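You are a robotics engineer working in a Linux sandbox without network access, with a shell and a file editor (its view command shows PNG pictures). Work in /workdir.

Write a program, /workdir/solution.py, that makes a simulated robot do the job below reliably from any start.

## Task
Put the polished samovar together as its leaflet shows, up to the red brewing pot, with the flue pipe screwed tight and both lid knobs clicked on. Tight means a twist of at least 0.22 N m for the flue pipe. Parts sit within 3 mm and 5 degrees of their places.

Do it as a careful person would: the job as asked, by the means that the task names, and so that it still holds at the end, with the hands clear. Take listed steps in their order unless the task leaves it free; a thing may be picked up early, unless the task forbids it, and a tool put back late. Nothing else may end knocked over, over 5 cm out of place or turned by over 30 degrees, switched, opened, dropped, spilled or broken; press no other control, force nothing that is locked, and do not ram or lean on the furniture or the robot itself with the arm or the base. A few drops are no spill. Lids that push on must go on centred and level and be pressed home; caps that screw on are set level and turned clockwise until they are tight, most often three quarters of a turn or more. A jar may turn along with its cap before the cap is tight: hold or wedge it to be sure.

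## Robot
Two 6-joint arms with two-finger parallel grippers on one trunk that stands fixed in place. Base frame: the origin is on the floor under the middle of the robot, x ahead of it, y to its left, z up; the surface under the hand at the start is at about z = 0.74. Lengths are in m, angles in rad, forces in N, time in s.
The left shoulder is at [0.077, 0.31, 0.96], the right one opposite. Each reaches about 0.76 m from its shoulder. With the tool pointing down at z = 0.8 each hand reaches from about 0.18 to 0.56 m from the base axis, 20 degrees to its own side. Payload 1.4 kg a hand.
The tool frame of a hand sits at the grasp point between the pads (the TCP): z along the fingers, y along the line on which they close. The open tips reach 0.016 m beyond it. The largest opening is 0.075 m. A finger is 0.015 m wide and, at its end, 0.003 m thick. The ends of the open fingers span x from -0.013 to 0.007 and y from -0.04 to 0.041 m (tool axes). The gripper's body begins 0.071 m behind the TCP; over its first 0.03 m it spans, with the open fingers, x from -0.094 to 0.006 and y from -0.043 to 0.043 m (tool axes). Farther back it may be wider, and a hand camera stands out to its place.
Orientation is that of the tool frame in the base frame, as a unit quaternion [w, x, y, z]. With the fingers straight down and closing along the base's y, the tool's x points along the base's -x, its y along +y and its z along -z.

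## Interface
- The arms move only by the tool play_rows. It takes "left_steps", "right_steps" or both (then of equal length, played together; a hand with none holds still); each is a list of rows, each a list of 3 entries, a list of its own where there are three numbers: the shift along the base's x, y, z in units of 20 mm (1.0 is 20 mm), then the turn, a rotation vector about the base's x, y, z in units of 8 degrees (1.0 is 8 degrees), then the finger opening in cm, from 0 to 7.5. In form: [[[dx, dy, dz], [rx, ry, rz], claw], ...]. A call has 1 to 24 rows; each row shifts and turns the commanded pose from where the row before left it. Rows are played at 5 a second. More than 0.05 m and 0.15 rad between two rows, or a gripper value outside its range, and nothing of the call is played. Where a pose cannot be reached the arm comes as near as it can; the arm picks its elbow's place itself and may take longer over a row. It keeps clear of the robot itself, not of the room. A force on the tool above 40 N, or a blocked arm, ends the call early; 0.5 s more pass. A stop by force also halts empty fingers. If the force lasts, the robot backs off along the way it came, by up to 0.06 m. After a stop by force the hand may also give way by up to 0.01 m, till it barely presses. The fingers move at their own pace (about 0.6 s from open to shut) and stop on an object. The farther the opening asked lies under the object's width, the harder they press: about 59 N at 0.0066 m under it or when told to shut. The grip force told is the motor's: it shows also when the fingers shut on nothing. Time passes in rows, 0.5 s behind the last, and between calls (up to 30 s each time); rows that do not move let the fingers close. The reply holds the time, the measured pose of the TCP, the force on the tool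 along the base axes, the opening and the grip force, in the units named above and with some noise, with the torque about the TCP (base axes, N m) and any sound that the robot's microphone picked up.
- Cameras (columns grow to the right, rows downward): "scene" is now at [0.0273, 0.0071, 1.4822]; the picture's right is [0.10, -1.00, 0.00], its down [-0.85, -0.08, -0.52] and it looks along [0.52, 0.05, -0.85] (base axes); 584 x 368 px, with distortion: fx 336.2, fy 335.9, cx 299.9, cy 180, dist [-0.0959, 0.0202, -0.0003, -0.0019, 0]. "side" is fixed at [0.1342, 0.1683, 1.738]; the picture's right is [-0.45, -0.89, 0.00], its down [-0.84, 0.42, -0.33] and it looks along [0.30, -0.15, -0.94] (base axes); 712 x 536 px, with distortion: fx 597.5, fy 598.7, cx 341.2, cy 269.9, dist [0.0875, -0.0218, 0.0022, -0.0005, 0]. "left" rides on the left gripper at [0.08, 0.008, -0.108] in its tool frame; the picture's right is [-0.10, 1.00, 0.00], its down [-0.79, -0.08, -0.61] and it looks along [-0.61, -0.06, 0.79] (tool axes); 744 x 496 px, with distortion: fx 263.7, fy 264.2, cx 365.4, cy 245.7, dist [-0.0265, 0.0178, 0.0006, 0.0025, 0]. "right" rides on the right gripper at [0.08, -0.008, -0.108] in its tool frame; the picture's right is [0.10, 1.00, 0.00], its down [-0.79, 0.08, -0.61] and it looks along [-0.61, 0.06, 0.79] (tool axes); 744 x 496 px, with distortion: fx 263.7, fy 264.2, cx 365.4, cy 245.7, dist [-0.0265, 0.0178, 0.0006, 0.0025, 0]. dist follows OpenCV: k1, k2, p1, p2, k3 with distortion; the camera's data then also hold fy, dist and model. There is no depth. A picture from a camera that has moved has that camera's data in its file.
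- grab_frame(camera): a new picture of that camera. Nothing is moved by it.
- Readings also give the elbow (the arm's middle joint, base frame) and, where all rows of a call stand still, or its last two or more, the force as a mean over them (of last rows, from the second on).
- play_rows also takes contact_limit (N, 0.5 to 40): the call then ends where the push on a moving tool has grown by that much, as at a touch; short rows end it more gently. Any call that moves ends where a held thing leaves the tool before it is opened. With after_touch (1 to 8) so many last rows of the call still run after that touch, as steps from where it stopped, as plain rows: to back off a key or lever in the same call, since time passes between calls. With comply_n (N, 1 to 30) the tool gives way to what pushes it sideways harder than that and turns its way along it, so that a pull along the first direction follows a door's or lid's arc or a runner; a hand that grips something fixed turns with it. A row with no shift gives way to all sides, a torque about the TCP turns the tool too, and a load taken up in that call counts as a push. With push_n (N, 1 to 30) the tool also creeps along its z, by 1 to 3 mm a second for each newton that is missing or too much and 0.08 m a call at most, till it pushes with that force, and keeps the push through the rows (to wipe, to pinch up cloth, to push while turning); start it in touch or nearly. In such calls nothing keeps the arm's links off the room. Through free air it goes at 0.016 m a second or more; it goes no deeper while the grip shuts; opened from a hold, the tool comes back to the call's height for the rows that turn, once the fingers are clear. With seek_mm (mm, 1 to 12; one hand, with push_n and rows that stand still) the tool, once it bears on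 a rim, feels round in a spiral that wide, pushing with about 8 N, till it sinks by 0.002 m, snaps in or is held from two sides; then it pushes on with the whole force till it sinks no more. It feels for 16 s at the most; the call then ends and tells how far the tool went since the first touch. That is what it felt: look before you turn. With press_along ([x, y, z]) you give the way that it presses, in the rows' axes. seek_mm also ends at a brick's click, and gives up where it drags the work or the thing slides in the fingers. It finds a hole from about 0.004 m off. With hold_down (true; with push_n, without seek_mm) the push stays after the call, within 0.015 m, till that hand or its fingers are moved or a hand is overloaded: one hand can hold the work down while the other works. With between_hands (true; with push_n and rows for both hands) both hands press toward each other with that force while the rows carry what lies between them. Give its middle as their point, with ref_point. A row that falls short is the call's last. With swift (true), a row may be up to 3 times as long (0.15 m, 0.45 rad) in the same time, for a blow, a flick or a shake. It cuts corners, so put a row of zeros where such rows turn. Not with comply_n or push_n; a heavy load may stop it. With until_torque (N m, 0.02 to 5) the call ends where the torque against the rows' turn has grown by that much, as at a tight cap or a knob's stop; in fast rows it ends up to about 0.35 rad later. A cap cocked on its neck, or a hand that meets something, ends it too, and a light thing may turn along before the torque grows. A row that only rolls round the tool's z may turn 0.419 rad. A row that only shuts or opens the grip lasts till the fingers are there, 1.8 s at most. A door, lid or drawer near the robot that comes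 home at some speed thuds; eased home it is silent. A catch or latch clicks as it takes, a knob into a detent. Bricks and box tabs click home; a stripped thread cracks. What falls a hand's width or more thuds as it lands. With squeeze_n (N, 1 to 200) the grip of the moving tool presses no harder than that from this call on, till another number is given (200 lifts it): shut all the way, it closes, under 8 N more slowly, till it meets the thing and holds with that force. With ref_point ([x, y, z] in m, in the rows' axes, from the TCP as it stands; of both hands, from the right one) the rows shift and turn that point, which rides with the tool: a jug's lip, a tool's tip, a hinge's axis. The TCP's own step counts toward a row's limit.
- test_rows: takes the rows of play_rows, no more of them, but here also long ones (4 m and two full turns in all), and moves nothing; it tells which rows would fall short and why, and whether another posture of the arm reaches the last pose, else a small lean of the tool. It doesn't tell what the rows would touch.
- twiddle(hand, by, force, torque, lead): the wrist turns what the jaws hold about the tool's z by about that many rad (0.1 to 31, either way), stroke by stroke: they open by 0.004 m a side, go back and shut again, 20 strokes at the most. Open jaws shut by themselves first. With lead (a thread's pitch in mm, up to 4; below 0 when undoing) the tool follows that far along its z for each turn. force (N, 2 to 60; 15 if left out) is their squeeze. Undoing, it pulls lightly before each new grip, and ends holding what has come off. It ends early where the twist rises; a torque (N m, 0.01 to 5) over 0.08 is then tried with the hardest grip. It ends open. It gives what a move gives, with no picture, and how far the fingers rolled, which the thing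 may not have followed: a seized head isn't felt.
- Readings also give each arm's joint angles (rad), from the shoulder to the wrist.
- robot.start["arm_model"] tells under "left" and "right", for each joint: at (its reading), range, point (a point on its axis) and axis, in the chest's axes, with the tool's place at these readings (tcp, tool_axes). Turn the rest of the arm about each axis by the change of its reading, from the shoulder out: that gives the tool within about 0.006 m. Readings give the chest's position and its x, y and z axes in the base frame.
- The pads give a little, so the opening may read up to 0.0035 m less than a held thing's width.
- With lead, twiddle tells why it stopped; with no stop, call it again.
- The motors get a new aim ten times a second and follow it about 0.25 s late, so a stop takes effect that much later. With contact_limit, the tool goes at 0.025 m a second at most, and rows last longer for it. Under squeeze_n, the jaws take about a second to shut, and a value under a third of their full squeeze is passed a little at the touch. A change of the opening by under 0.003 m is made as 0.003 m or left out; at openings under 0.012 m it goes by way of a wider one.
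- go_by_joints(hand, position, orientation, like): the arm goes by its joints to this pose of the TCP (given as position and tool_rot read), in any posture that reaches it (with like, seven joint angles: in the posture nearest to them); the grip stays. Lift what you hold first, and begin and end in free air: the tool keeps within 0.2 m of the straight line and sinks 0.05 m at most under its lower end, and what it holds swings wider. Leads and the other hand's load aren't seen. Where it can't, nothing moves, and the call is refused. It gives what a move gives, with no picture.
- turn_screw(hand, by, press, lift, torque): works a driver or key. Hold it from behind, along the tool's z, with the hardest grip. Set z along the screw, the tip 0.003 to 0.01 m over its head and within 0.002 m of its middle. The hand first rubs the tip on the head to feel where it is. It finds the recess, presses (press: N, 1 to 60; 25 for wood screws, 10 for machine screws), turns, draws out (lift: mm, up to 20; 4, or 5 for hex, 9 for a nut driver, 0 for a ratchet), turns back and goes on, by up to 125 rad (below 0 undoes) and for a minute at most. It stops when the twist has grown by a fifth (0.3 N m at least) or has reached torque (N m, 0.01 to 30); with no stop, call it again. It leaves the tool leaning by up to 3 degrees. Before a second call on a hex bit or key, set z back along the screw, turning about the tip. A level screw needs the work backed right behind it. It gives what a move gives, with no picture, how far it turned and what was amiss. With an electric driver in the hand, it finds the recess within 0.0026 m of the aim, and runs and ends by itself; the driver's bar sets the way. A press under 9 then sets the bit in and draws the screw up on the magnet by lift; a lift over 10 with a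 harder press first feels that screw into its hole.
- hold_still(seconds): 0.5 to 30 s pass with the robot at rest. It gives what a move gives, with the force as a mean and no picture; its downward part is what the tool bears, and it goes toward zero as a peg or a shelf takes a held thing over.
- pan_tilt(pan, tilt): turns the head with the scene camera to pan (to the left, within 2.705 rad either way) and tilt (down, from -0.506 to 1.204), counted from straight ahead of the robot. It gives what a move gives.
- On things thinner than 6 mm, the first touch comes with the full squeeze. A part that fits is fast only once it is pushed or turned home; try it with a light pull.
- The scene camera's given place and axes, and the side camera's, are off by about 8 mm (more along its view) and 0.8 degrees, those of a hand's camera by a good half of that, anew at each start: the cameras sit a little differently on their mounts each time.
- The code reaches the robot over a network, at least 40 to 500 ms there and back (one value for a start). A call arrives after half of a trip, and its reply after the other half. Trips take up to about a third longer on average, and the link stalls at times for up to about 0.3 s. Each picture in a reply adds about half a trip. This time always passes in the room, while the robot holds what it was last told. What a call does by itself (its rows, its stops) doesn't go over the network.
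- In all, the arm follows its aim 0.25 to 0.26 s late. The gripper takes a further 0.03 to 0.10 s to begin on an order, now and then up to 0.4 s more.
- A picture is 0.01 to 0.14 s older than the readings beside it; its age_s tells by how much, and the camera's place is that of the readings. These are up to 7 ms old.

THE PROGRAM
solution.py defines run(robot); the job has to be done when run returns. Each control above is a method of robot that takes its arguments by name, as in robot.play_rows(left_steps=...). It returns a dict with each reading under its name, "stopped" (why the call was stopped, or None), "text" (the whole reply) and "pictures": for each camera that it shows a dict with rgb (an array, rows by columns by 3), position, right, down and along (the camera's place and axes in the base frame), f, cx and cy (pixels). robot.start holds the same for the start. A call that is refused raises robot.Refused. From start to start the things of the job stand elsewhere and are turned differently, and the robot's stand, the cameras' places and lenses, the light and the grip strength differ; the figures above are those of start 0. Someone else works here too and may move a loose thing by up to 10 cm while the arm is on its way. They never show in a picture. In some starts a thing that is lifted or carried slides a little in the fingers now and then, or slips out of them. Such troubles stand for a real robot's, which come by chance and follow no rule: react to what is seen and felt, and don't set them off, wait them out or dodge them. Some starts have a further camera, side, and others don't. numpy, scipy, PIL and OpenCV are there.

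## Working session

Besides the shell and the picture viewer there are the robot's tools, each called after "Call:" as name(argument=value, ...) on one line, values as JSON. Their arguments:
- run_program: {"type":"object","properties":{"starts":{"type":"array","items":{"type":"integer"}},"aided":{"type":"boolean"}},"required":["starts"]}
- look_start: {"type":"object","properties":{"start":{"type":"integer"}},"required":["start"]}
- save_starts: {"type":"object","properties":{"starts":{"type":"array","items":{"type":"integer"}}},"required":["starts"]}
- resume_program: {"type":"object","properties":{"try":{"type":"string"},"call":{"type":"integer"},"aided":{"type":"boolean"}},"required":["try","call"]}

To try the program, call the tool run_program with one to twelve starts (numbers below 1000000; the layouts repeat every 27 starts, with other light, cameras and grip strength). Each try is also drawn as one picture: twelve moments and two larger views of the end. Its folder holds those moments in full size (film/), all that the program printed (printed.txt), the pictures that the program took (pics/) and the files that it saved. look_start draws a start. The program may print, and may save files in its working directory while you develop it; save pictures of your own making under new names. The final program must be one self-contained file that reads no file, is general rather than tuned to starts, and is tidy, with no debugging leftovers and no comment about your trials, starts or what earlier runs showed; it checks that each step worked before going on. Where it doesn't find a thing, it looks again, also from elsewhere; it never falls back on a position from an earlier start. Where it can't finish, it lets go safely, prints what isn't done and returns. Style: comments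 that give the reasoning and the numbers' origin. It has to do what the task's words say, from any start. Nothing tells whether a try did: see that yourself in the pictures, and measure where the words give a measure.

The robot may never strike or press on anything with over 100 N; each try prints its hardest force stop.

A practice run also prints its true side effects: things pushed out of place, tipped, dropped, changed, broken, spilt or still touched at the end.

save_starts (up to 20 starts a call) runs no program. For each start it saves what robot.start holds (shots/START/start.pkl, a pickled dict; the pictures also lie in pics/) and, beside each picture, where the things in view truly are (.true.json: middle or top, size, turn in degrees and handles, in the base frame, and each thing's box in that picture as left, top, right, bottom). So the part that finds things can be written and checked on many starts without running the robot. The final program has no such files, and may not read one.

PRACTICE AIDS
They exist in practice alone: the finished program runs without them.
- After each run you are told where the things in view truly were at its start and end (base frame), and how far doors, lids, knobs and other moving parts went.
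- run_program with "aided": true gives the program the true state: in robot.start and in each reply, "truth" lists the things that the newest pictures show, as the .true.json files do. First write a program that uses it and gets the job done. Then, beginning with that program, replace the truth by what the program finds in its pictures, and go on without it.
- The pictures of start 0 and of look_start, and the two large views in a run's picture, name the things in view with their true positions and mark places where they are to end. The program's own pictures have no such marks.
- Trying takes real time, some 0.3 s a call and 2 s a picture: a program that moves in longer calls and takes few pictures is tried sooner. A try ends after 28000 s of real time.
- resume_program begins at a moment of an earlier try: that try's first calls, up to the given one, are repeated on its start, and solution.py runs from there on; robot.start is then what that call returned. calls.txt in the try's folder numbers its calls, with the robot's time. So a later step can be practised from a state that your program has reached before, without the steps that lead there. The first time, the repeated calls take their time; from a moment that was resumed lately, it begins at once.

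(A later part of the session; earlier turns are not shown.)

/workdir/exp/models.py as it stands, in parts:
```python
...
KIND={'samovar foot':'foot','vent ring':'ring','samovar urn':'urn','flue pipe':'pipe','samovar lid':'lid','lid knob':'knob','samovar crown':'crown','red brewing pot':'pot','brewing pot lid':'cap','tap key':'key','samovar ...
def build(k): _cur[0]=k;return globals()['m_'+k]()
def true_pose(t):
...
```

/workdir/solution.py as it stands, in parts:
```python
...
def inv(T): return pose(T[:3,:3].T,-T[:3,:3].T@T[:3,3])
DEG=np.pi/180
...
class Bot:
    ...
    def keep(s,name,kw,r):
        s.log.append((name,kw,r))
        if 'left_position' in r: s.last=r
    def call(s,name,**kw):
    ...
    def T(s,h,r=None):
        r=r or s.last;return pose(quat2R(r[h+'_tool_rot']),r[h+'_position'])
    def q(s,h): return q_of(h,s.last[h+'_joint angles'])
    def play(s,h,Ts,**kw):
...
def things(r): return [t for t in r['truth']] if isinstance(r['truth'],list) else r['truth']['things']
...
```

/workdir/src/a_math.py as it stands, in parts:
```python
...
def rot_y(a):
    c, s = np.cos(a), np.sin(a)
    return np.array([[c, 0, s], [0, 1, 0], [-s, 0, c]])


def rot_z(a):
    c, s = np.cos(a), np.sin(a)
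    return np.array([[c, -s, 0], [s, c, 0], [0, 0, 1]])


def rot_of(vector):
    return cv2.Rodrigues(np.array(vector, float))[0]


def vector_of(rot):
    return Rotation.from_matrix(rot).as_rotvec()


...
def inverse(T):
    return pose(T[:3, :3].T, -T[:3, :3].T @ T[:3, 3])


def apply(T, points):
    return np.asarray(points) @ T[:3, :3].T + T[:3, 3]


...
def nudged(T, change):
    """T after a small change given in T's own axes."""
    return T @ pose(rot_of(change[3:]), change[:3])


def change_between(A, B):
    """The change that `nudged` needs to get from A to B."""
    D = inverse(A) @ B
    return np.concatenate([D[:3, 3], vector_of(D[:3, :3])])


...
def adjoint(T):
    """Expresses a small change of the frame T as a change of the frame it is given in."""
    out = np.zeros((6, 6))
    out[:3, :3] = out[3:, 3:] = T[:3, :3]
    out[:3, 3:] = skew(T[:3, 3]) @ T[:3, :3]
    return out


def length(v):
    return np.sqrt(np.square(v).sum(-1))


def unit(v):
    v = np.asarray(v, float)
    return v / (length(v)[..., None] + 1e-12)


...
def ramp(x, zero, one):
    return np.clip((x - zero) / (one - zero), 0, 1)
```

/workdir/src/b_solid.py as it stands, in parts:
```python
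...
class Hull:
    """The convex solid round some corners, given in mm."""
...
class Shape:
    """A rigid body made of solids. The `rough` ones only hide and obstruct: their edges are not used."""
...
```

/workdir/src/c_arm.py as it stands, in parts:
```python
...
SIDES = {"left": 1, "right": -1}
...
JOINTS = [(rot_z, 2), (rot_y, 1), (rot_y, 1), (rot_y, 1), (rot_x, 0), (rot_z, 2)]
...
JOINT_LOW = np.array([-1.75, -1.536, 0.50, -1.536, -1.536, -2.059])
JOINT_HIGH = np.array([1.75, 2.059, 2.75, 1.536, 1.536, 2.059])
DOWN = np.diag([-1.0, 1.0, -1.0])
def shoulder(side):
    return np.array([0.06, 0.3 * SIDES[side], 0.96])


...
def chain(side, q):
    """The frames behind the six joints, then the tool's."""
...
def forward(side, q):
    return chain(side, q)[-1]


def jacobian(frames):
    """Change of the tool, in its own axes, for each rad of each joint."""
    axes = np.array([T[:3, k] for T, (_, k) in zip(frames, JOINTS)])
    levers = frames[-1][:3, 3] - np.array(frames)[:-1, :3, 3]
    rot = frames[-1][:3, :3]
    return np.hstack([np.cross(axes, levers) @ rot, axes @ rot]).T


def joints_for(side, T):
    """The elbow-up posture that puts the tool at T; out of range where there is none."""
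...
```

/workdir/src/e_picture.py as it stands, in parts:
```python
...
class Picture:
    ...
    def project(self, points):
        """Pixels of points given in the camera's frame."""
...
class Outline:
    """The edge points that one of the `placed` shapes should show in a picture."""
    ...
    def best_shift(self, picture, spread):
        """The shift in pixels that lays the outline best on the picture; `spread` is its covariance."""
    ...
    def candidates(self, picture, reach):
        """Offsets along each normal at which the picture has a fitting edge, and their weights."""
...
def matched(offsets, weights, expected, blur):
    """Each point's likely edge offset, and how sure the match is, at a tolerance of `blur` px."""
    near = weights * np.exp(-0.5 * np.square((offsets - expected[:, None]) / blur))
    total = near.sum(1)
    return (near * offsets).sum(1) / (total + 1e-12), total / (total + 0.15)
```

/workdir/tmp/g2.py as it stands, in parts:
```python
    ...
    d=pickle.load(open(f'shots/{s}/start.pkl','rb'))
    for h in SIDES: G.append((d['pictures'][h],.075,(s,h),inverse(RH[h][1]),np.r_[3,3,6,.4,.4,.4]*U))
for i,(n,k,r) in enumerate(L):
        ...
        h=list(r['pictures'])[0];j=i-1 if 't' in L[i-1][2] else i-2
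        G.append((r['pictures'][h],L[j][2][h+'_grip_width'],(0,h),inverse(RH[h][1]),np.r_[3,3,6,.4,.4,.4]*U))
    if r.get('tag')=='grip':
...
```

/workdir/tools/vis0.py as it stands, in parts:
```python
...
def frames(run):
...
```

```bash
cd /workdir
cat >> src/c_arm.py <<'E'
def gravity_torques(frames, load):
    """N m on each joint from rough link masses, and from `load` kg at the TCP."""
    at = np.array(frames)[:, :3, 3]
    weights = [(1, 1.2, (at[1] + at[2]) / 2), (2, 1.0, (at[2] + at[3]) / 2), (3, 0.8, at[4]),
               (5, 0.9, apply(frames[6], [-0.044, 0, -0.11])), (5, load, at[6])]
    torques = np.zeros(6)
    for link, kg, centre in weights:
        for j in range(1, link + 1):
            axis, lever = frames[j][:3, JOINTS[j][1]], centre - at[j]
            torques[j] += 9.81 * kg * (lever[0] * axis[1] - lever[1] * axis[0])
    return torques


def _finger(sign):
    """A finger in the tool's frame (mm), with its pad at y = 0; measured in the hand cameras."""
    def level(z, front, back, inner, outer):
        return [(x, sign * y, z) for x in (front, back) for y in (inner, outer)]
    tip, bend, root = (level(15.4, 6.4, -5, 0, 3), level(-6.2, 6.4, -23.4, 0.2, 6.3),
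                       level(-40, 7.2, -55.3, 2.8, 17.7))
    base = [Hull(HAND, level(-39, 8, -56, 2, 19) + level(-52, 9, -94, 2, 24) + level(-62, 9, -94, 2, 24))]
    slide = box(HAND, (-14, 9), (-48, 24), (-71, -55)) if sign > 0 else box(HAND, (-94, -74), (-24, 48), (-71, -55))
    return Shape(Hull(HAND, tip + bend), Hull(HAND, bend + root), rough=base + [slide])


FINGERS = {sign: _finger(sign) for sign in (-1, 1)}
PALM = Shape(rough=[box(HAND, (-95, 7), (-50, 50), (-87, -64)), rod(HAND, (-44, 0, -87), (-44, 0, -186), 30),
                    box(HAND, (-92, -72), (-22, 22), (-105, -87))])
CAMERA_STALK = Shape(rough=[rod(HAND, (-16, 0, -116), (72, 0, -116), 12), box(HAND, (70, 104), (-22, 22), (-134, -99))])
# The links in their joints' frames, as (joint, from, to, radius) in mm.
LIMBS = [(0, (0, 0, -60), (20, 0, 0), 55), (1, (0, 0, 0), (0, 0, 264), 50), (2, (0, 0, 0), (-60, 0, 60), 50),
         (2, (-60, 0, 60), (-60, 0, 245), 40), (3, (0, 0, -10), (0, 0, 45), 48), (3, (-80, 0, 74), (-35, 0, 74), 38)]
LIMB_SHAPES = [(j, Shape(rough=[rod(HAND, a - 0.6 * r * unit(np.subtract(b, a)),
                                    b + 0.6 * r * unit(np.subtract(b, a)), r)])) for j, a, b, r in LIMBS]
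TRUNK = Shape(rough=[box(HAND, (-80, 166), (-415, 415), (862, 895)), rod(HAND, (-40, 0, 895), (-40, 0, 1400), 45)])


E
cat > src/f_world.py <<'E'
# ----------------------------------------------------------------------------
# What is known of the scene. One Kalman filter holds the arms' and cameras'
# calibration together with the parts' poses, so that a hand's place relative to
# a part is known to a fraction of a millimetre though neither is in the room.
# ----------------------------------------------------------------------------

def spread(shift_mm, turn_deg):
    """Six standard deviations, from one or three of each kind."""
    return np.concatenate([np.broadcast_to(shift_mm, 3) * MM, np.broadcast_to(turn_deg, 3) * DEG])


class Body:
    """Something whose pose relative to a parent is estimated. Without a parent it is in the room."""

    def __init__(self, world, parent, local, doubt=None, shape=None):
        self.world, self.parent, self.local, self.shape = world, parent, local, shape
        self.slot = None if doubt is None else world.enrol(self, doubt)

    def pose(self):
        return self.parent.pose() @ self.local if self.parent else self.local

    def sensitivity(self):
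        """How the pose changes with each number that the filter estimates."""
        out = (adjoint(inverse(self.local)) @ self.parent.sensitivity() if self.parent
               else np.zeros((6, len(self.world.cov))))
        if self.slot:
            out[:, self.slot] += np.eye(6)
        return out

    def correct(self, step):
        self.local = nudged(self.local, step)

    def rides_on(self, other):
        return self is other or bool(self.parent and self.parent.rides_on(other))


class Linkage(Body):
    """An arm. Its true tool pose follows from the motors' readings and from `local`: the error of
    its base (6), the joints' offsets (6), their sag under gravity (3) and their present play (6)."""

    PLAY = np.array([0.1, 0.1, 0.1, 0.15, 0.15, 0.2]) * DEG

    def __init__(self, world, side, start):
        doubt = np.concatenate([spread(12, 0.8), np.array([1, 1, 1, 3.5, 3, 3]) * DEG,
                                np.array([0.05, 0.12, 0.3]) * DEG, self.PLAY])
        super().__init__(world, None, np.zeros(21), doubt)
        self.side, self.load = side, 0.0
        self.fingers = {sign: Body(world, self, pose(), shape=FINGERS[sign]) for sign in FINGERS}
        self.read(start)
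        self.mount = inverse(forward(side, self.q)) @ Picture(start["pictures"][side]).told
        self.camera = Body(world, self, self.mount, spread((3, 3, 6), 0.45))
        self.q_seen = self.q

    def read(self, reply):
        w, x, y, z = reply[self.side + "_tool_rot"]
        self.read_pose(pose(Rotation.from_quat([x, y, z, w]).as_matrix(), reply[self.side + "_position"]))
        self.width = reply[self.side + "_grip_width"]
        for sign, finger in self.fingers.items():
            finger.local = pose(at=sign * self.width / 2 * EY)

    def read_pose(self, T):
        self.q = joints_for(self.side, T)
        self.torques = gravity_torques(chain(self.side, self.q), self.load)
        self.correct(0)

    def correct(self, step):
        self.local = self.local + step
        root = pose(at=shoulder(self.side))
        self.base = nudged(root, self.local[:6]) @ inverse(root)
        self.frames = self.frames_at(self.q, self.torques)

    def offsets(self, torques):
        return self.local[6:12] + self.local[15:] + np.r_[0, self.local[12:15], 0, 0] * torques

    def frames_at(self, q, torques=None):
        offsets = self.offsets(self.torques if torques is None else torques)
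        return [self.base @ T for T in chain(self.side, q + offsets)]

    def posture(self, T):
        """The readings at which the tool truly is at T."""
        return joints_for(self.side, inverse(self.base) @ T) - self.offsets(self.torques)

    def pose(self):
        return self.frames[-1]

    def sensitivity(self):
        out, joints = np.zeros((6, len(self.world.cov))), jacobian(self.frames)
        out[:, self.slot] = np.hstack([adjoint(inverse(self.pose()) @ self.base @ pose(at=shoulder(self.side))),
                                       joints, joints[:, 1:4] * self.torques[1:4], joints])
        return out

    def renew_play(self):
        """A joint that has moved since the last picture sits elsewhere in its play."""
        moved = np.abs(self.q - self.q_seen)
        kept = np.exp(-moved / 0.03 - moved.max() / 0.3)
        index = np.arange(self.slot.stop - 6, self.slot.stop)
        cov = self.world.cov
        cov[index] *= kept[:, None]
        cov[:, index] *= kept
        cov[index, index] += (1 - kept ** 2) * self.PLAY ** 2
        self.correct(np.r_[np.zeros(15), (kept - 1) * self.local[15:]])
        self.q_seen = self.q

    def shapes(self, stalk=True):
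        tool = self.pose()
        return ([(PALM, tool)] + [(CAMERA_STALK, tool)] * stalk
                + [(shape, self.frames[j]) for j, shape in LIMB_SHAPES])


class World:
    def __init__(self):
        self.cov = np.zeros((0, 0))
        self.bodies, self.arms, self.things = [], [], []

    def enrol(self, body, doubt):
        known = len(self.cov)
        self.cov = np.pad(self.cov, (0, len(doubt)))
        self.cov[known:, known:] = np.diag(np.square(doubt))
        self.bodies.append(body)
        return slice(known, len(self.cov))

    def correct(self, step):
        for body in self.bodies:
            body.correct(step[body.slot])

    def relation(self, base, body):
        """The pose of `body` in the frame of `base` (None: the room), and its sensitivity."""
        if base is None:
            return body.pose(), body.sensitivity()
        T = inverse(base.pose()) @ body.pose()
        return T, body.sensitivity() - adjoint(inverse(T)) @ base.sensitivity()

    def doubt(self, base, body):
        H = self.relation(base, body)[1]
        return np.sqrt(np.diag(H @ self.cov @ H.T))

    def attach(self, body, parent):
        """From now on `body` moves with `parent`; what is known of it is kept."""
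        local, H = self.relation(parent, body)
        F = np.eye(len(self.cov))
        F[body.slot] = H
        self.cov = F @ self.cov @ F.T
        body.parent, body.local = parent, local

    def loosen(self, body, doubt, about=None):
        """Allows for `body` having moved by `doubt`, in the axes of the pose `about`."""
        A = np.eye(6) if about is None else adjoint(inverse(body.pose()) @ about)
        self.cov[body.slot, body.slot] += A * np.square(doubt) @ A.T

    def reset(self, body, parent, local, doubt, about=None):
        """Forgets what was known of `body`."""
        body.parent, body.local = parent, local
        self.cov[body.slot], self.cov[:, body.slot] = 0, 0
        self.loosen(body, doubt, about)

    def insist(self, base, body, T, doubt, about):
        """Takes it as measured that `body` is at T, relative to `base`, within `doubt` in the axes of `about`."""
        A = adjoint(inverse(about) @ body.pose())
        H = A @ self.relation(base, body)[1]
        gain = np.linalg.solve(H @ self.cov @ H.T + np.diag(np.square(doubt)), H @ self.cov).T
        self.correct(gain @ A @ change_between(body.pose(), T))
        self.shrink(gain @ H @ self.cov)

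    def shrink(self, by):
        self.cov = self.cov - (by + by.T) / 2

    def visible(self):
        return [thing for thing in self.things if thing.found] + [
            finger for arm in self.arms for finger in arm.fingers.values()]

    def placed(self, camera):
        """Every shape with its pose, those of `visible` first."""
        return ([(body.shape, body.pose()) for body in self.visible()] + [(TRUNK, pose())]
                + [item for arm in self.arms for item in arm.shapes(stalk=camera is not arm.camera)])

    def outline(self, picture, camera, body):
        return Outline(picture, camera.pose(), self.placed(camera), self.visible().index(body))

    def sight(self, picture, camera, body, adopt=True):
        """Fits `body` to a picture and, if it fits, corrects the estimate. Returns the share of
        its edges that were found, or None if too little of it is in view to tell."""
        before = [each.local for each in self.bodies]
        quality, gained = self._fit(picture, camera, body)
        if adopt and quality is not None and quality > FITS:
            self.shrink(gained)
        else:
            for each, local in zip(self.bodies, before):
                each.local = local
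            self.correct(np.zeros(len(self.cov)))
        return quality

    def _fit(self, picture, camera, body):
        outline = self.outline(picture, camera, body)
        if len(outline.pixels) < 12:
            return None, None
        seen_as, H = self.relation(camera, body)
        prior, total = H @ self.cov @ H.T + 1e-12 * np.eye(6), np.zeros(len(self.cov))

        # Far from its expected place, a body is first looked for as a whole.
        middle = outline.local.mean(0)
        moves = [picture.project(apply(nudged(seen_as, 1e-5 * e), middle)) for e in np.eye(7, 6)]
        A = (np.array(moves[:6]) - moves[6]).T / 1e-5
        left = prior
        if np.trace(A @ prior @ A.T) > 2 ** 2:
            weight = np.linalg.inv(A @ prior @ A.T + 0.3 * np.eye(2))
            total = self.cov @ H.T @ A.T @ weight @ outline.best_shift(picture, A @ prior @ A.T)
            left = prior - prior @ A.T @ weight @ A @ prior
            self.correct(total)
            outline = None
        J = (outline or self.outline(picture, camera, body)).jacobian
        blur = np.clip(1.5 * np.sqrt(np.sum(J @ left * J) / max(len(J), 1)), 1.4, 5)

        while blur > 0.5:
            outline = outline or self.outline(picture, camera, body)
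            if len(outline.pixels) < 12:
                return None, None
            # Three more unknowns take up what all edges share: a shift and a swelling, in pixels.
            J = np.column_stack([outline.jacobian, outline.normals, outline.outward])
            H = self.relation(camera, body)[1]
            stiff = np.diag(np.r_[np.zeros(6), 1 / 0.15 ** 2, 1 / 0.15 ** 2, 1 / 0.2 ** 2])
            stiff[:6, :6] = np.linalg.inv(H @ self.cov @ H.T + 1e-12 * np.eye(6))
            offsets, weights = outline.candidates(picture, 2.5 * blur + 1.5)
            now = fit = np.r_[H @ total, 0, 0, 0]
            # Edges are good to about 0.45 px, the shapes to 0.2 mm, and errors are alike over some 12 px.
            variance = (0.45 ** 2 + np.square(0.2 * MM * length(J[:, :3]))) * 12 / outline.spacing
            for tolerance in np.repeat([blur, max(0.7 * blur, 0.6)], 4):
                found, sure = matched(offsets, weights, J @ (fit - now), tolerance)
                w = sure * np.where(outline.signed, 1, 0.4) / variance
                information = stiff + J.T * w @ J
                fit = np.linalg.solve(information, J.T @ (w * (found + J @ now)))
            gain = self.cov @ H.T @ stiff[:6, :6]
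            self.correct(gain @ fit[:6] - total)
            total = gain @ fit[:6]
            quality = np.average(sure, weights=np.where(outline.signed, 1, 0.25))
            blur, outline = blur / 2, None
        odd = fit[:6] @ stiff[:6, :6] @ fit[:6]
        learnt = np.linalg.inv(stiff[:6, :6]) - np.linalg.inv(information)[:6, :6]
        return quality * ramp(odd, 90, 40), gain @ learnt @ gain.T


FITS = 0.42  # a part that is where it is thought to be shows about 0.7 of its edges


E
cat > src/g_motion.py <<'E'
# ----------------------------------------------------------------------------
# Moving an arm
# ----------------------------------------------------------------------------

class Setback(Exception):
    """A step has not worked; it may be tried again."""


class Stopped(Setback):
    """The robot ended a move early."""


REACH_SLACK = 0.04  # rad kept from the joints' ends, for the corrections made on the way
WAY_CLEARANCE = 14 * MM


class Arm(Linkage):
    # By about this much (rad) friction holds each joint behind its command.
    FRICTION = np.array([0.005, 0.012, 0.010, 0.009, 0.007, 0.007])

    def __init__(self, robot, world, side):
        super().__init__(world, side, robot.start)
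        world.arms.append(self)
        self.robot = robot
        self.command = self.q
        self.opening = 75 * MM
        self.bias = np.zeros(6)  # the part of the lag that is not friction: the load's weight
        self.held = None

    def send(self, postures, **options):
        """Commands these postures, one a row."""
        for first in range(0, len(postures), 24):
            rows, last = [], forward(self.side, self.command)
            for q in postures[first:first + 24]:
                T = forward(self.side, q)
                rows.append([((T - last)[:3, 3] / 0.02).tolist(),
                             (vector_of(T[:3, :3] @ last[:3, :3].T) / (8 * DEG)).tolist(),
                             float(np.clip(100 * self.opening, 0, 7.5))])
                last = T
            reply = self.robot.play_rows(**{self.side + "_steps": rows}, **options)
            self.command, self.reply = q, reply
            for arm in self.world.arms:
                arm.read(reply)
            if reply["stopped"]:
                self.read(self.robot.hold_still(seconds=0.5))
                self.command = self.q + self.bias
                raise Stopped(reply["stopped"])

    def follow(self, postures, pace=0.03):
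        """Commands straight lines in joint space through the postures, at `pace` m a row."""
        way = np.clip(np.vstack([self.command, np.array(postures) + self.bias]), JOINT_LOW - [0, 0, 0.1, 0, 0, 0], JOINT_HIGH)
        fine = np.vstack([way[:1]] + [np.linspace(a, b, int(np.abs(b - a).max() / 0.03) + 2)[1:]
                                      for a, b in zip(way, way[1:])])
        tools = [forward(self.side, q) for q in fine]
        steps = np.array([change_between(A, B) for A, B in zip(tools, tools[1:])])
        rows = np.r_[0, np.maximum(length(steps[:, :3]) / pace, length(steps[:, 3:]) / 0.11).cumsum()]
        # Start and stop gently; the fastest row is then 1.3 times the mean.
        share = np.linspace(0, 1, int(rows[-1]) + 2)[1:]
        marks = rows[-1] * (share - 0.3 * np.sin(2 * np.pi * share) / (2 * np.pi))
        self.send(np.column_stack([np.interp(marks, rows, joint) for joint in fine.T]))

    def line(self, A, B):
        """Postures along the straight way of the tool from A to B."""
        shift, turn = (B - A)[:3, 3], vector_of(B[:3, :3] @ A[:3, :3].T)
        shares = np.linspace(0, 1, int(max(length(shift) / 0.012, length(turn) / 0.08)) + 2)[1:]
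        return [self.posture(pose(rot_of(s * turn) @ A[:3, :3], A[:3, 3] + s * shift)) for s in shares]


E
cat > tools/mk.py <<'E'
import sys,glob,json
# usage: mk.py [extra files...]
src=''
for f in sorted(glob.glob('/workdir/src/*.py')):
    if f.endswith('e_picture.py') and not glob.glob('/workdir/src/d_shapes.py'):
        m=open('/workdir/exp/models.py').read().split('\n');m[2]='PV='+open('/workdir/exp/params.json').read();src+='\n'.join(m)+'\nSHAPES={k:build(k) for k in KIND.values()}\n'
    src+=open(f).read()
for f in sys.argv[1:]: src+=open(f).read()+'\n'
open('/workdir/solution.py','w').write(src.rstrip()+'\n')
E
cat > exp/e1.py <<'E'
import pickle,time
np.set_printoptions(precision=2,suppress=True,linewidth=170)
def run(robot):
    world=World();arms={s:Arm(robot,world,s) for s in SIDES};U=spread(1,1)
    for t in robot.start['truth']:
        if t['name'] in KIND:
            T=true_pose(t);b=Body(world,None,T,spread(.01,.01),SHAPES[KIND[t['name']]]);b.found=True;b.kind=KIND[t['name']];world.things.append(b)
            world.loosen(b,spread((1,1,.1),(.05,.05,.5)),pose(at=T[:3,3]))
    def look(a,pr=False):
        t0=time.process_time()
        pic=Picture(robot.grab_frame(camera=a.side)['pictures'][a.side]);a.read_pose(pic.told@inverse(a.mount));a.q_seen=a.q+1;a.renew_play()
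        B=list(a.fingers.values())+sorted(world.things,key=lambda b:length((b.pose()-a.camera.pose())[:3,3])/b.shape.radius)
        q=[world.sight(pic,a.camera,b) for b in B]
        if pr: print([(getattr(b,'kind','f'),round(float(v),2)) for b,v in zip(B,q) if v is not None],round(time.process_time()-t0,2))
    a=arms['right']
    def tool(az,tilt,roll,p): return pose(rot_z(az*DEG)@rot_y(-tilt*DEG)@DOWN@rot_z(roll*DEG),p)
    look(a,1)
    for T in (tool(20,0,70,[.4,-.15,.92]),tool(20,0,-70,[.35,-.15,.92]),tool(20,35,0,[.55,-.15,.9]),tool(40,5,0,[.43,-.03,.86])):
        a.follow([a.posture(T)]);a.send([a.command]);look(a,1);print('play',a.local[15:]/DEG)
    print(a.local[:6]/U,a.local[6:15]/DEG,change_between(a.mount,a.camera.local)/U)
    q0=a.posture(T)
    # backlash: all joints come from one side, then the other
    for k in range(6):
        s=(-1)**k;a.send([q0-s*.015,q0-s*.03,q0-s*.015,q0,q0+s*a.FRICTION,q0+s*a.FRICTION]);look(a)
        print('side',s,'lag',(a.command-a.q)*1e3,'play',a.local[15:]/DEG,jacobian(a.frames)@a.local[15:]/U)
    rng=np.random.default_rng(0)
    for mode in range(4):
      for k in range(5):
        q=q0+rng.normal(0,.015,6);sg=np.sign(q-a.q);F=a.FRICTION*sg
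        if mode==0: seq=[q+F]*2
        if mode==1: seq=[q+F*c for c in(1.6,-1.5,1.4,-1.3,1.2,-1.1,1,-.9,.8,-.6,0)]
        if mode==2: seq=[q+F*c for c in np.repeat((1.3,-1.2,1.1,-1,.9,-.8,0),2)]
        if mode==3: seq=[q+F*.7]
        a.send(seq);out=[]
        for it in range(5 if mode==3 else 1):
            e=q-a.q;out.append(length((forward('right',q)-forward('right',a.q))[:3,3])*1e3)
            if mode==3 and it<4:
                lag=a.command-a.q;m=np.abs(e)>.0006
                a.send([np.where(m,q+np.sign(e)*np.maximum(lag*np.sign(e),.7*a.FRICTION),a.command)])
        print(mode,e*1e3,np.array(out))
    # slow ramp: stick-slip?
    a.send([q0-.02]);
    for k in range(26): a.send([q0-.02+.0015*k]);print('ramp',((a.command-a.q)*1e3).round(0),end='' if k%3<2 else '\n')
E
python tools/mk.py exp/e1.py; python -c "import solution"
```

```text
(no output)
```

Call:
run_program(starts=[0], aided=true)

```text
start 0: the program ran to its end; ended at 147 s after 92 calls; force stops 0; side effects: none; picture: runs/007_start0/film.png
truly, at the start (base frame, m): samovar foot middle [0.468, 0.079, 0.776], turned -87.0 degrees; vent ring middle [0.314, 0.321, 0.752], turned -174.0 degrees; samovar urn middle [0.468, 0.327, 0.796], turned 89.0 degrees; tap key middle [0.534, -0.236, 0.767], turned -174.0 degrees; samovar handle middle [0.614, -0.128, 0.757], turned -82.0 degrees; samovar handle middle [0.622, -0.187, 0.757], turned -82.0 degrees; samovar lid middle [0.477, -0.068, 0.753], turned -88.0 degrees; samovar crown middle [0.341, 0.108, 0.754], turned 119.0 degrees; red brewing pot middle [0.349, -0.198, 0.769], turned -78.0 degrees; brewing pot lid middle [0.443, -0.225, 0.754], turned -106.0 degrees; flue pipe middle [0.618, 0.058, 0.757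], turned -62.0 degrees; lid knob middle [0.603, 0.169, 0.749], turned 15.0 degrees; lid knob middle [0.476, 0.206, 0.749], turned -122.0 degrees; large gear middle [0.365, 0.705, 0.764], turned -90.0 degrees; gear cover middle [0.475, 0.67, 0.754], turned -90.0 degrees; paddle beater middle [0.605, 0.6, 0.809], turned -90.0 degrees
truly, at the end (base frame, m): samovar foot middle [0.468, 0.079, 0.776], turned -87.0 degrees; vent ring middle [0.314, 0.321, 0.752], turned -174.0 degrees; samovar urn middle [0.468, 0.327, 0.796], turned 89.0 degrees; tap key middle [0.534, -0.236, 0.767], turned -174.0 degrees; samovar handle middle [0.614, -0.128, 0.757], turned -82.0 degrees; samovar handle middle [0.622, -0.187, 0.757], turned -82.0 degrees; samovar lid middle [0.477, -0.068, 0.753], turned -88.0 degrees; samovar crown middle [0.341, 0.108, 0.754], turned 119.0 degrees; red brewing pot middle [0.349, -0.198, 0.769], turned -78.0 degrees; brewing pot lid middle [0.443, -0.225, 0.754], turned -106.0 degrees; flue pipe middle [0.618, 0.058, 0.757], turned -62.0 degrees; lid knob middle [0.603, 0.169, 0.749], turned 15.0 degrees; lid knob middle [0.476, 0.206, 0.749], turned -122.0 degrees; polishing holder middle [0.614, -0.127, 0.753], turned -82.0 degrees; large gear middle [0.365, 0.705, 0.764], turned -90.0 degrees; gear cover middle [0.475, 0.67, 0.754], turned -90.0 degrees
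g [ -4.88 -18.08  -9.36 -11.61  -4.3   -9.04] play [ 0.16  0.11  0.06 -0.01  0.06 -0.02] [ 0.47  1.07  1.06  0.04  0.16 -0.18]
side 1 lag [ 2.38 17.76 -3.64 10.71  4.03  5.76] play [-0.12 -0.05 -0.    0.03  0.07 -0.06] [ 0.03 -1.14 -0.39  0.08 -0.02  0.06]
side -1 lag [ -6.32 -16.05 -14.33  -0.31  -9.62  -8.14] play [ 0.17  0.09  0.05  0.01  0.05 -0.  ] [ 0.47  1.23  0.83  0.03  0.15 -0.17]
side 1 lag [ 2.43 16.06 -1.58  8.67  5.4   3.39] play [-0.14 -0.04  0.    0.03  0.02 -0.05] [ 0.08 -1.16 -0.31  0.03 -0.01  0.09]
side -1 lag [-3.62 -9.85 -7.31 -6.72 -5.38 -6.96] play [ 0.18  0.06  0.03 -0.    0.06  0.03] [ 0.22  1.26  0.53  0.04  0.09 -0.16]
0 [-2.18 -4.69 -8.29 -1.89  1.55 -6.03] [5.42]
0 [-0.61  6.11 -3.56  2.46 -6.02  4.86] [2.1]
0 [ 0.74 -5.82 -4.04 -0.71  0.54  5.85] [4.11]
0 [ 4.39  1.9  -1.53 -6.13  3.25 -0.35] [2.32]
0 [ 1.75 -6.46 13.3  -4.21 -4.76  5.94] [2.75]
1 [ 2.38 -6.05 -2.52 -2.04  3.39  5.41] [3.81]
1 [-0.63 -4.   -5.48  3.63 -0.48 -2.1 ] [3.27]
1 [ 1.52  0.92 -2.61 -0.98  4.12 -0.86] [0.91]
1 [ 1.57 -0.12  6.57 -7.76  4.7  -1.02] [1.59]
1 [-0.67 -3.07 -7.99  3.77  3.31  2.43] [3.75]
2 [ 1.92 -4.58 -9.52  3.33  2.53  4.48] [4.97]
2 [ 0.75  4.94 -7.35 -0.01  2.81  2.81] [1.58]
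2 [-1.45 -6.43  2.84 -0.6  -0.13  1.6 ] [2.21]
2 [ 0.73  7.54 -3.87  0.76  2.73  2.39] [2.39]
2 [ 0.76 -8.03  4.93 -1.26  2.83  2.68] [2.32]
3 [ 1.53 -0.52  1.64  1.86  0.6   0.41] [4.63 4.79 4.94 1.71 1.07]
3 [-0.59 -9.74  2.65  1.7   0.76  1.87] [8.89 3.01 2.09 3.39 3.76]
3 [-2.39  0.81  4.29 -0.72 -0.45 -1.2 ] [4.66 2.44 2.07 1.02 2.11]
3 [ 2.04 -5.3  12.47 -5.19  5.97  2.48] [4.58 1.16 3.81 0.92 1.77]
3 [ 1.17 -0.52  8.94 -2.91  3.47 -2.16] [4.26 3.42 1.3  2.36 2.58]
ramp [ -8.  -8.   7. -14.  -5.  -3.]ramp [-6. -4.  6. -4. -6. -3.]ramp [-5. -2.  1.  2. -4. -2.]
ramp [-2. -3.  2. -2. -2.  1.]ramp [-2. -1.  3.  1. -1.  1.]ramp [ 1.  3. -1.  3.  3.  4.]
ramp [2. 3. 3. 2. 5. 5.]ramp [ 1.  4.  5. -1.  3.  6.]ramp [ 2.  3. 10. -2.  5.  4.]
ramp [1. 6. 6. 1. 5. 5.]ramp [ 3.  4.  9. -0.  8.  8.]ramp [ 3.  6.  7. -1.  4.  2.]
ramp [4. 8. 9. 0. 5. 3.]ramp [  5.   2.  15. -10.   5.   5.]ramp [ 6.  4. 16. -7.  6.  6.]
ramp [ 6.  2. 15. -6.  9.  8.]ramp [ 5.  4. 17. -5.  4.  8.]ramp [ 5.  7. 11. -1.  7. 10.]
ramp [  6.   1.  16. -10.   9.  12.]ramp [ 7.  1. 19. -9. 10. 13.]ramp [  4.   1.  20. -11.   6.   4.]
ramp [ 6.  2. 17. -9.  9.  6.]ramp [  6.   1.  15. -12.   5.   8.]ramp [ 6.  3. 16. -8.  6.  8.]
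ramp [ 8.  7.  5. -3. 10. 10.]ramp [  6.   4.  12. -10.   5.  10.]
```

```bash
cd /workdir; head -36 $(ls -d runs/* | tail -1)/printed.txt
```

```text
[('f', 0.67), ('f', 0.63), ('urn', 0.63), ('pot', 0.67), ('foot', 0.71), ('lid', 0.77), ('key', 0.71), ('crown', 0.76), ('cap', 0.8), ('handle', 0.35), ('handle', 0.44), ('ring', 0.7), ('knob', 0.82)] 0.27
[('f', 0.56), ('f', 0.68), ('pot', 0.68), ('lid', 0.76), ('foot', 0.67), ('pipe', 0.74), ('key', 0.71), ('cap', 0.74), ('handle', 0.44)] 0.13
play [ 0.05  0.02  0.01  0.05  0.02 -0.12]
[('f', 0.69), ('f', 0.64), ('pot', 0.67), ('lid', 0.77), ('foot', 0.75), ('pipe', 0.66), ('cap', 0.78), ('crown', 0.72), ('handle', 0.4), ('handle', 0.41), ('knob', 0.8)] 0.17
play [-0.13  0.04  0.01  0.    0.    0.03]
[('f', 0.67), ('f', 0.61), ('lid', 0.75), ('urn', 0.66), ('foot', 0.66), ('pipe', 0.75), ('handle', 0.42), ('handle', 0.44), ('knob', 0.79)] 0.16
play [ 0.03  0.02  0.04  0.04 -0.05 -0.03]
[('f', 0.65), ('f', 0.67), ('urn', 0.61), ('lid', 0.74), ('foot', 0.69), ('pipe', 0.8), ('crown', 0.74), ('handle', 0.43), ('handle', 0.38), ('ring', 0.72), ('knob', 0.83)] 0.2
play [-0.13 -0.01  0.05  0.07  0.07 -0.02]
[19.43 -1.09 -4.16 -0.37 -0.11 -0.11] [-0.17 -0.52 -0.03  4.44 -1.03  0.43  0.02  0.06  0.19] [ 4.43  4.37 10.25 -0.43  0.23  0.03]
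side 1 lag [ 5.6   9.7  19.63  0.79  4.7   7.25] play [-0.11 -0.01  0.03  0.04  0.09 -0.04] [ 0.37 -1.14 -0.02  0.1   0.07  0.08]
side -1 lag [ -4.88 -18.08  -9.36 -11.61  -4.3   -9.04] play [ 0.16  0.11  0.06 -0.01  0.06 -0.02] [ 0.47  1.07  1.06  0.04  0.16 -0.18]
side 1 lag [ 2.38 17.76 -3.64 10.71  4.03  5.76] play [-0.12 -0.05 -0.    0.03  0.07 -0.06] [ 0.03 -1.14 -0.39  0.08 -0.02  0.06]
side -1 lag [ -6.32 -16.05 -14.33  -0.31  -9.62  -8.14] play [ 0.17  0.09  0.05  0.01  0.05 -0.  ] [ 0.47  1.23  0.83  0.03  0.15 -0.17]
side 1 lag [ 2.43 16.06 -1.58  8.67  5.4   3.39] play [-0.14 -0.04  0.    0.03  0.02 -0.05] [ 0.08 -1.16 -0.31  0.03 -0.01  0.09]
side -1 lag [-3.62 -9.85 -7.31 -6.72 -5.38 -6.96] play [ 0.18  0.06  0.03 -0.    0.06  0.03] [ 0.22  1.26  0.53  0.04  0.09 -0.16]
0 [-2.18 -4.69 -8.29 -1.89  1.55 -6.03] [5.42]
0 [-0.61  6.11 -3.56  2.46 -6.02  4.86] [2.1]
0 [ 0.74 -5.82 -4.04 -0.71  0.54  5.85] [4.11]
0 [ 4.39  1.9  -1.53 -6.13  3.25 -0.35] [2.32]
0 [ 1.75 -6.46 13.3  -4.21 -4.76  5.94] [2.75]
1 [ 2.38 -6.05 -2.52 -2.04  3.39  5.41] [3.81]
1 [-0.63 -4.   -5.48  3.63 -0.48 -2.1 ] [3.27]
1 [ 1.52  0.92 -2.61 -0.98  4.12 -0.86] [0.91]
1 [ 1.57 -0.12  6.57 -7.76  4.7  -1.02] [1.59]
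1 [-0.67 -3.07 -7.99  3.77  3.31  2.43] [3.75]
2 [ 1.92 -4.58 -9.52  3.33  2.53  4.48] [4.97]
2 [ 0.75  4.94 -7.35 -0.01  2.81  2.81] [1.58]
2 [-1.45 -6.43  2.84 -0.6  -0.13  1.6 ] [2.21]
2 [ 0.73  7.54 -3.87  0.76  2.73  2.39] [2.39]
2 [ 0.76 -8.03  4.93 -1.26  2.83  2.68] [2.32]
3 [ 1.53 -0.52  1.64  1.86  0.6   0.41] [4.63 4.79 4.94 1.71 1.07]
3 [-0.59 -9.74  2.65  1.7   0.76  1.87] [8.89 3.01 2.09 3.39 3.76]
3 [-2.39  0.81  4.29 -0.72 -0.45 -1.2 ] [4.66 2.44 2.07 1.02 2.11]
3 [ 2.04 -5.3  12.47 -5.19  5.97  2.48] [4.58 1.16 3.81 0.92 1.77]
3 [ 1.17 -0.52  8.94 -2.91  3.47 -2.16] [4.26 3.42 1.3  2.36 2.58]
```

```bash
cd /workdir; ls -la . src exp tools tmp runs; wc -l src/* exp/*.py tools/*
```

```text
.:
total 100
drwxr-xr-x 10 agent agent  4096 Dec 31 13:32 .
drwxr-xr-x 22 root  root   4096 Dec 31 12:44 ..
drwxr-xr-x  2 agent agent  4096 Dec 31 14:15 exp
drwxr-xr-x  2 agent agent  4096 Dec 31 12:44 pics
drwxr-xr-x  7 agent agent  4096 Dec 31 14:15 runs
drwxr-xr-x 42 agent agent  4096 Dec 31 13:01 shots
-rw-r--r--  1 agent agent 55586 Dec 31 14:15 solution.py
drwxr-xr-x  2 agent agent  4096 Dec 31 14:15 src
drwxr-xr-x  3 agent agent  4096 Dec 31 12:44 start0
drwxr-xr-x  2 agent agent  4096 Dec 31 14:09 tmp
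drwxr-xr-x  2 agent agent  4096 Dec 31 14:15 tools

exp:
total 36
drwxr-xr-x  2 agent agent 4096 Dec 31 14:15 .
drwxr-xr-x 10 agent agent 4096 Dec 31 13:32 ..
-rw-r--r--  1 agent agent 4542 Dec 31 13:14 base.py
-rw-r--r--  1 agent agent 2665 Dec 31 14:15 e1.py
-rw-r--r--  1 agent agent 6132 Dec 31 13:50 models.py
-rw-r--r--  1 agent agent 5450 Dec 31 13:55 params.json

runs:
total 28
drwxr-xr-x  7 agent agent 4096 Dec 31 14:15 .
drwxr-xr-x 10 agent agent 4096 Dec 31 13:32 ..
drwxr-xr-x  3 agent agent 4096 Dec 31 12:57 002_start1
drwxr-xr-x  4 agent agent 4096 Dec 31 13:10 004_start0
drwxr-xr-x  4 agent agent 4096 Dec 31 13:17 005_start0
drwxr-xr-x  4 agent agent 4096 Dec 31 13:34 006_start0
drwxr-xr-x  4 agent agent 4096 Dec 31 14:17 007_start0

src:
total 60
drwxr-xr-x  2 agent agent  4096 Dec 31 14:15 .
drwxr-xr-x 10 agent agent  4096 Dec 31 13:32 ..
-rw-r--r--  1 agent agent  2478 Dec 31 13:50 a_math.py
-rw-r--r--  1 agent agent 10548 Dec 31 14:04 b_solid.py
-rw-r--r--  1 agent agent  5209 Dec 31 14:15 c_arm.py
-rw-r--r--  1 agent agent  8590 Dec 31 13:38 e_picture.py
-rw-r--r--  1 agent agent 11326 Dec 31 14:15 f_world.py
-rw-r--r--  1 agent agent  3241 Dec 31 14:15 g_motion.py

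tmp:
total 159520
drwxr-xr-x  2 agent agent      4096 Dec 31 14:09 .
drwxr-xr-x 10 agent agent      4096 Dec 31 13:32 ..
-rw-r--r--  1 agent agent 148861319 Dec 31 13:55 FR.pkl
-rw-r--r--  1 agent agent   1620571 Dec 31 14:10 a.png
-rw-r--r--  1 agent agent   1204662 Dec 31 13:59 b.png
-rw-r--r--  1 agent agent   1823364 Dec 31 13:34 c.png
-rw-r--r--  1 agent agent       597 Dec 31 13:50 f1.py
-rw-r--r--  1 agent agent       230 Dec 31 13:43 f2.py
-rw-r--r--  1 agent agent      1547 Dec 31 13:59 g1.py
-rw-r--r--  1 agent agent       441 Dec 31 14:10 g2.out
-rw-r--r--  1 agent agent      4090 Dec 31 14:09 g2.py
-rw-r--r--  1 agent agent      1761 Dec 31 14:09 h1.py
-rw-r--r--  1 agent agent       853 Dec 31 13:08 k.py
-rw-r--r--  1 agent agent   2864917 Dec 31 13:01 m0.png
-rw-r--r--  1 agent agent   2861254 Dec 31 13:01 m1.png
-rw-r--r--  1 agent agent   2943029 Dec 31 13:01 m2.png
-rw-r--r--  1 agent agent   1107896 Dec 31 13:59 own.pkl
-rw-r--r--  1 agent agent      2025 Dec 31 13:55 reg.py

tools:
total 32
drwxr-xr-x  2 agent agent 4096 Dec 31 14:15 .
drwxr-xr-x 10 agent agent 4096 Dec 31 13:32 ..
-rw-r--r--  1 agent agent 2688 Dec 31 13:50 ba.py
-rw-r--r--  1 agent agent  627 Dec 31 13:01 lay.py
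-rw-r--r--  1 agent agent  498 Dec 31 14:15 mk.py
-rw-r--r--  1 agent agent  634 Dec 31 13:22 mont.py
-rw-r--r--  1 agent agent 4372 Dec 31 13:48 vis0.py
  112 src/a_math.py
  212 src/b_solid.py
  105 src/c_arm.py
  151 src/e_picture.py
  243 src/f_world.py
   68 src/g_motion.py
   88 exp/base.py
   43 exp/e1.py
   79 exp/models.py
   39 tools/ba.py
   12 tools/lay.py
    9 tools/mk.py
   11 tools/mont.py
   76 tools/vis0.py
 1248 total
```

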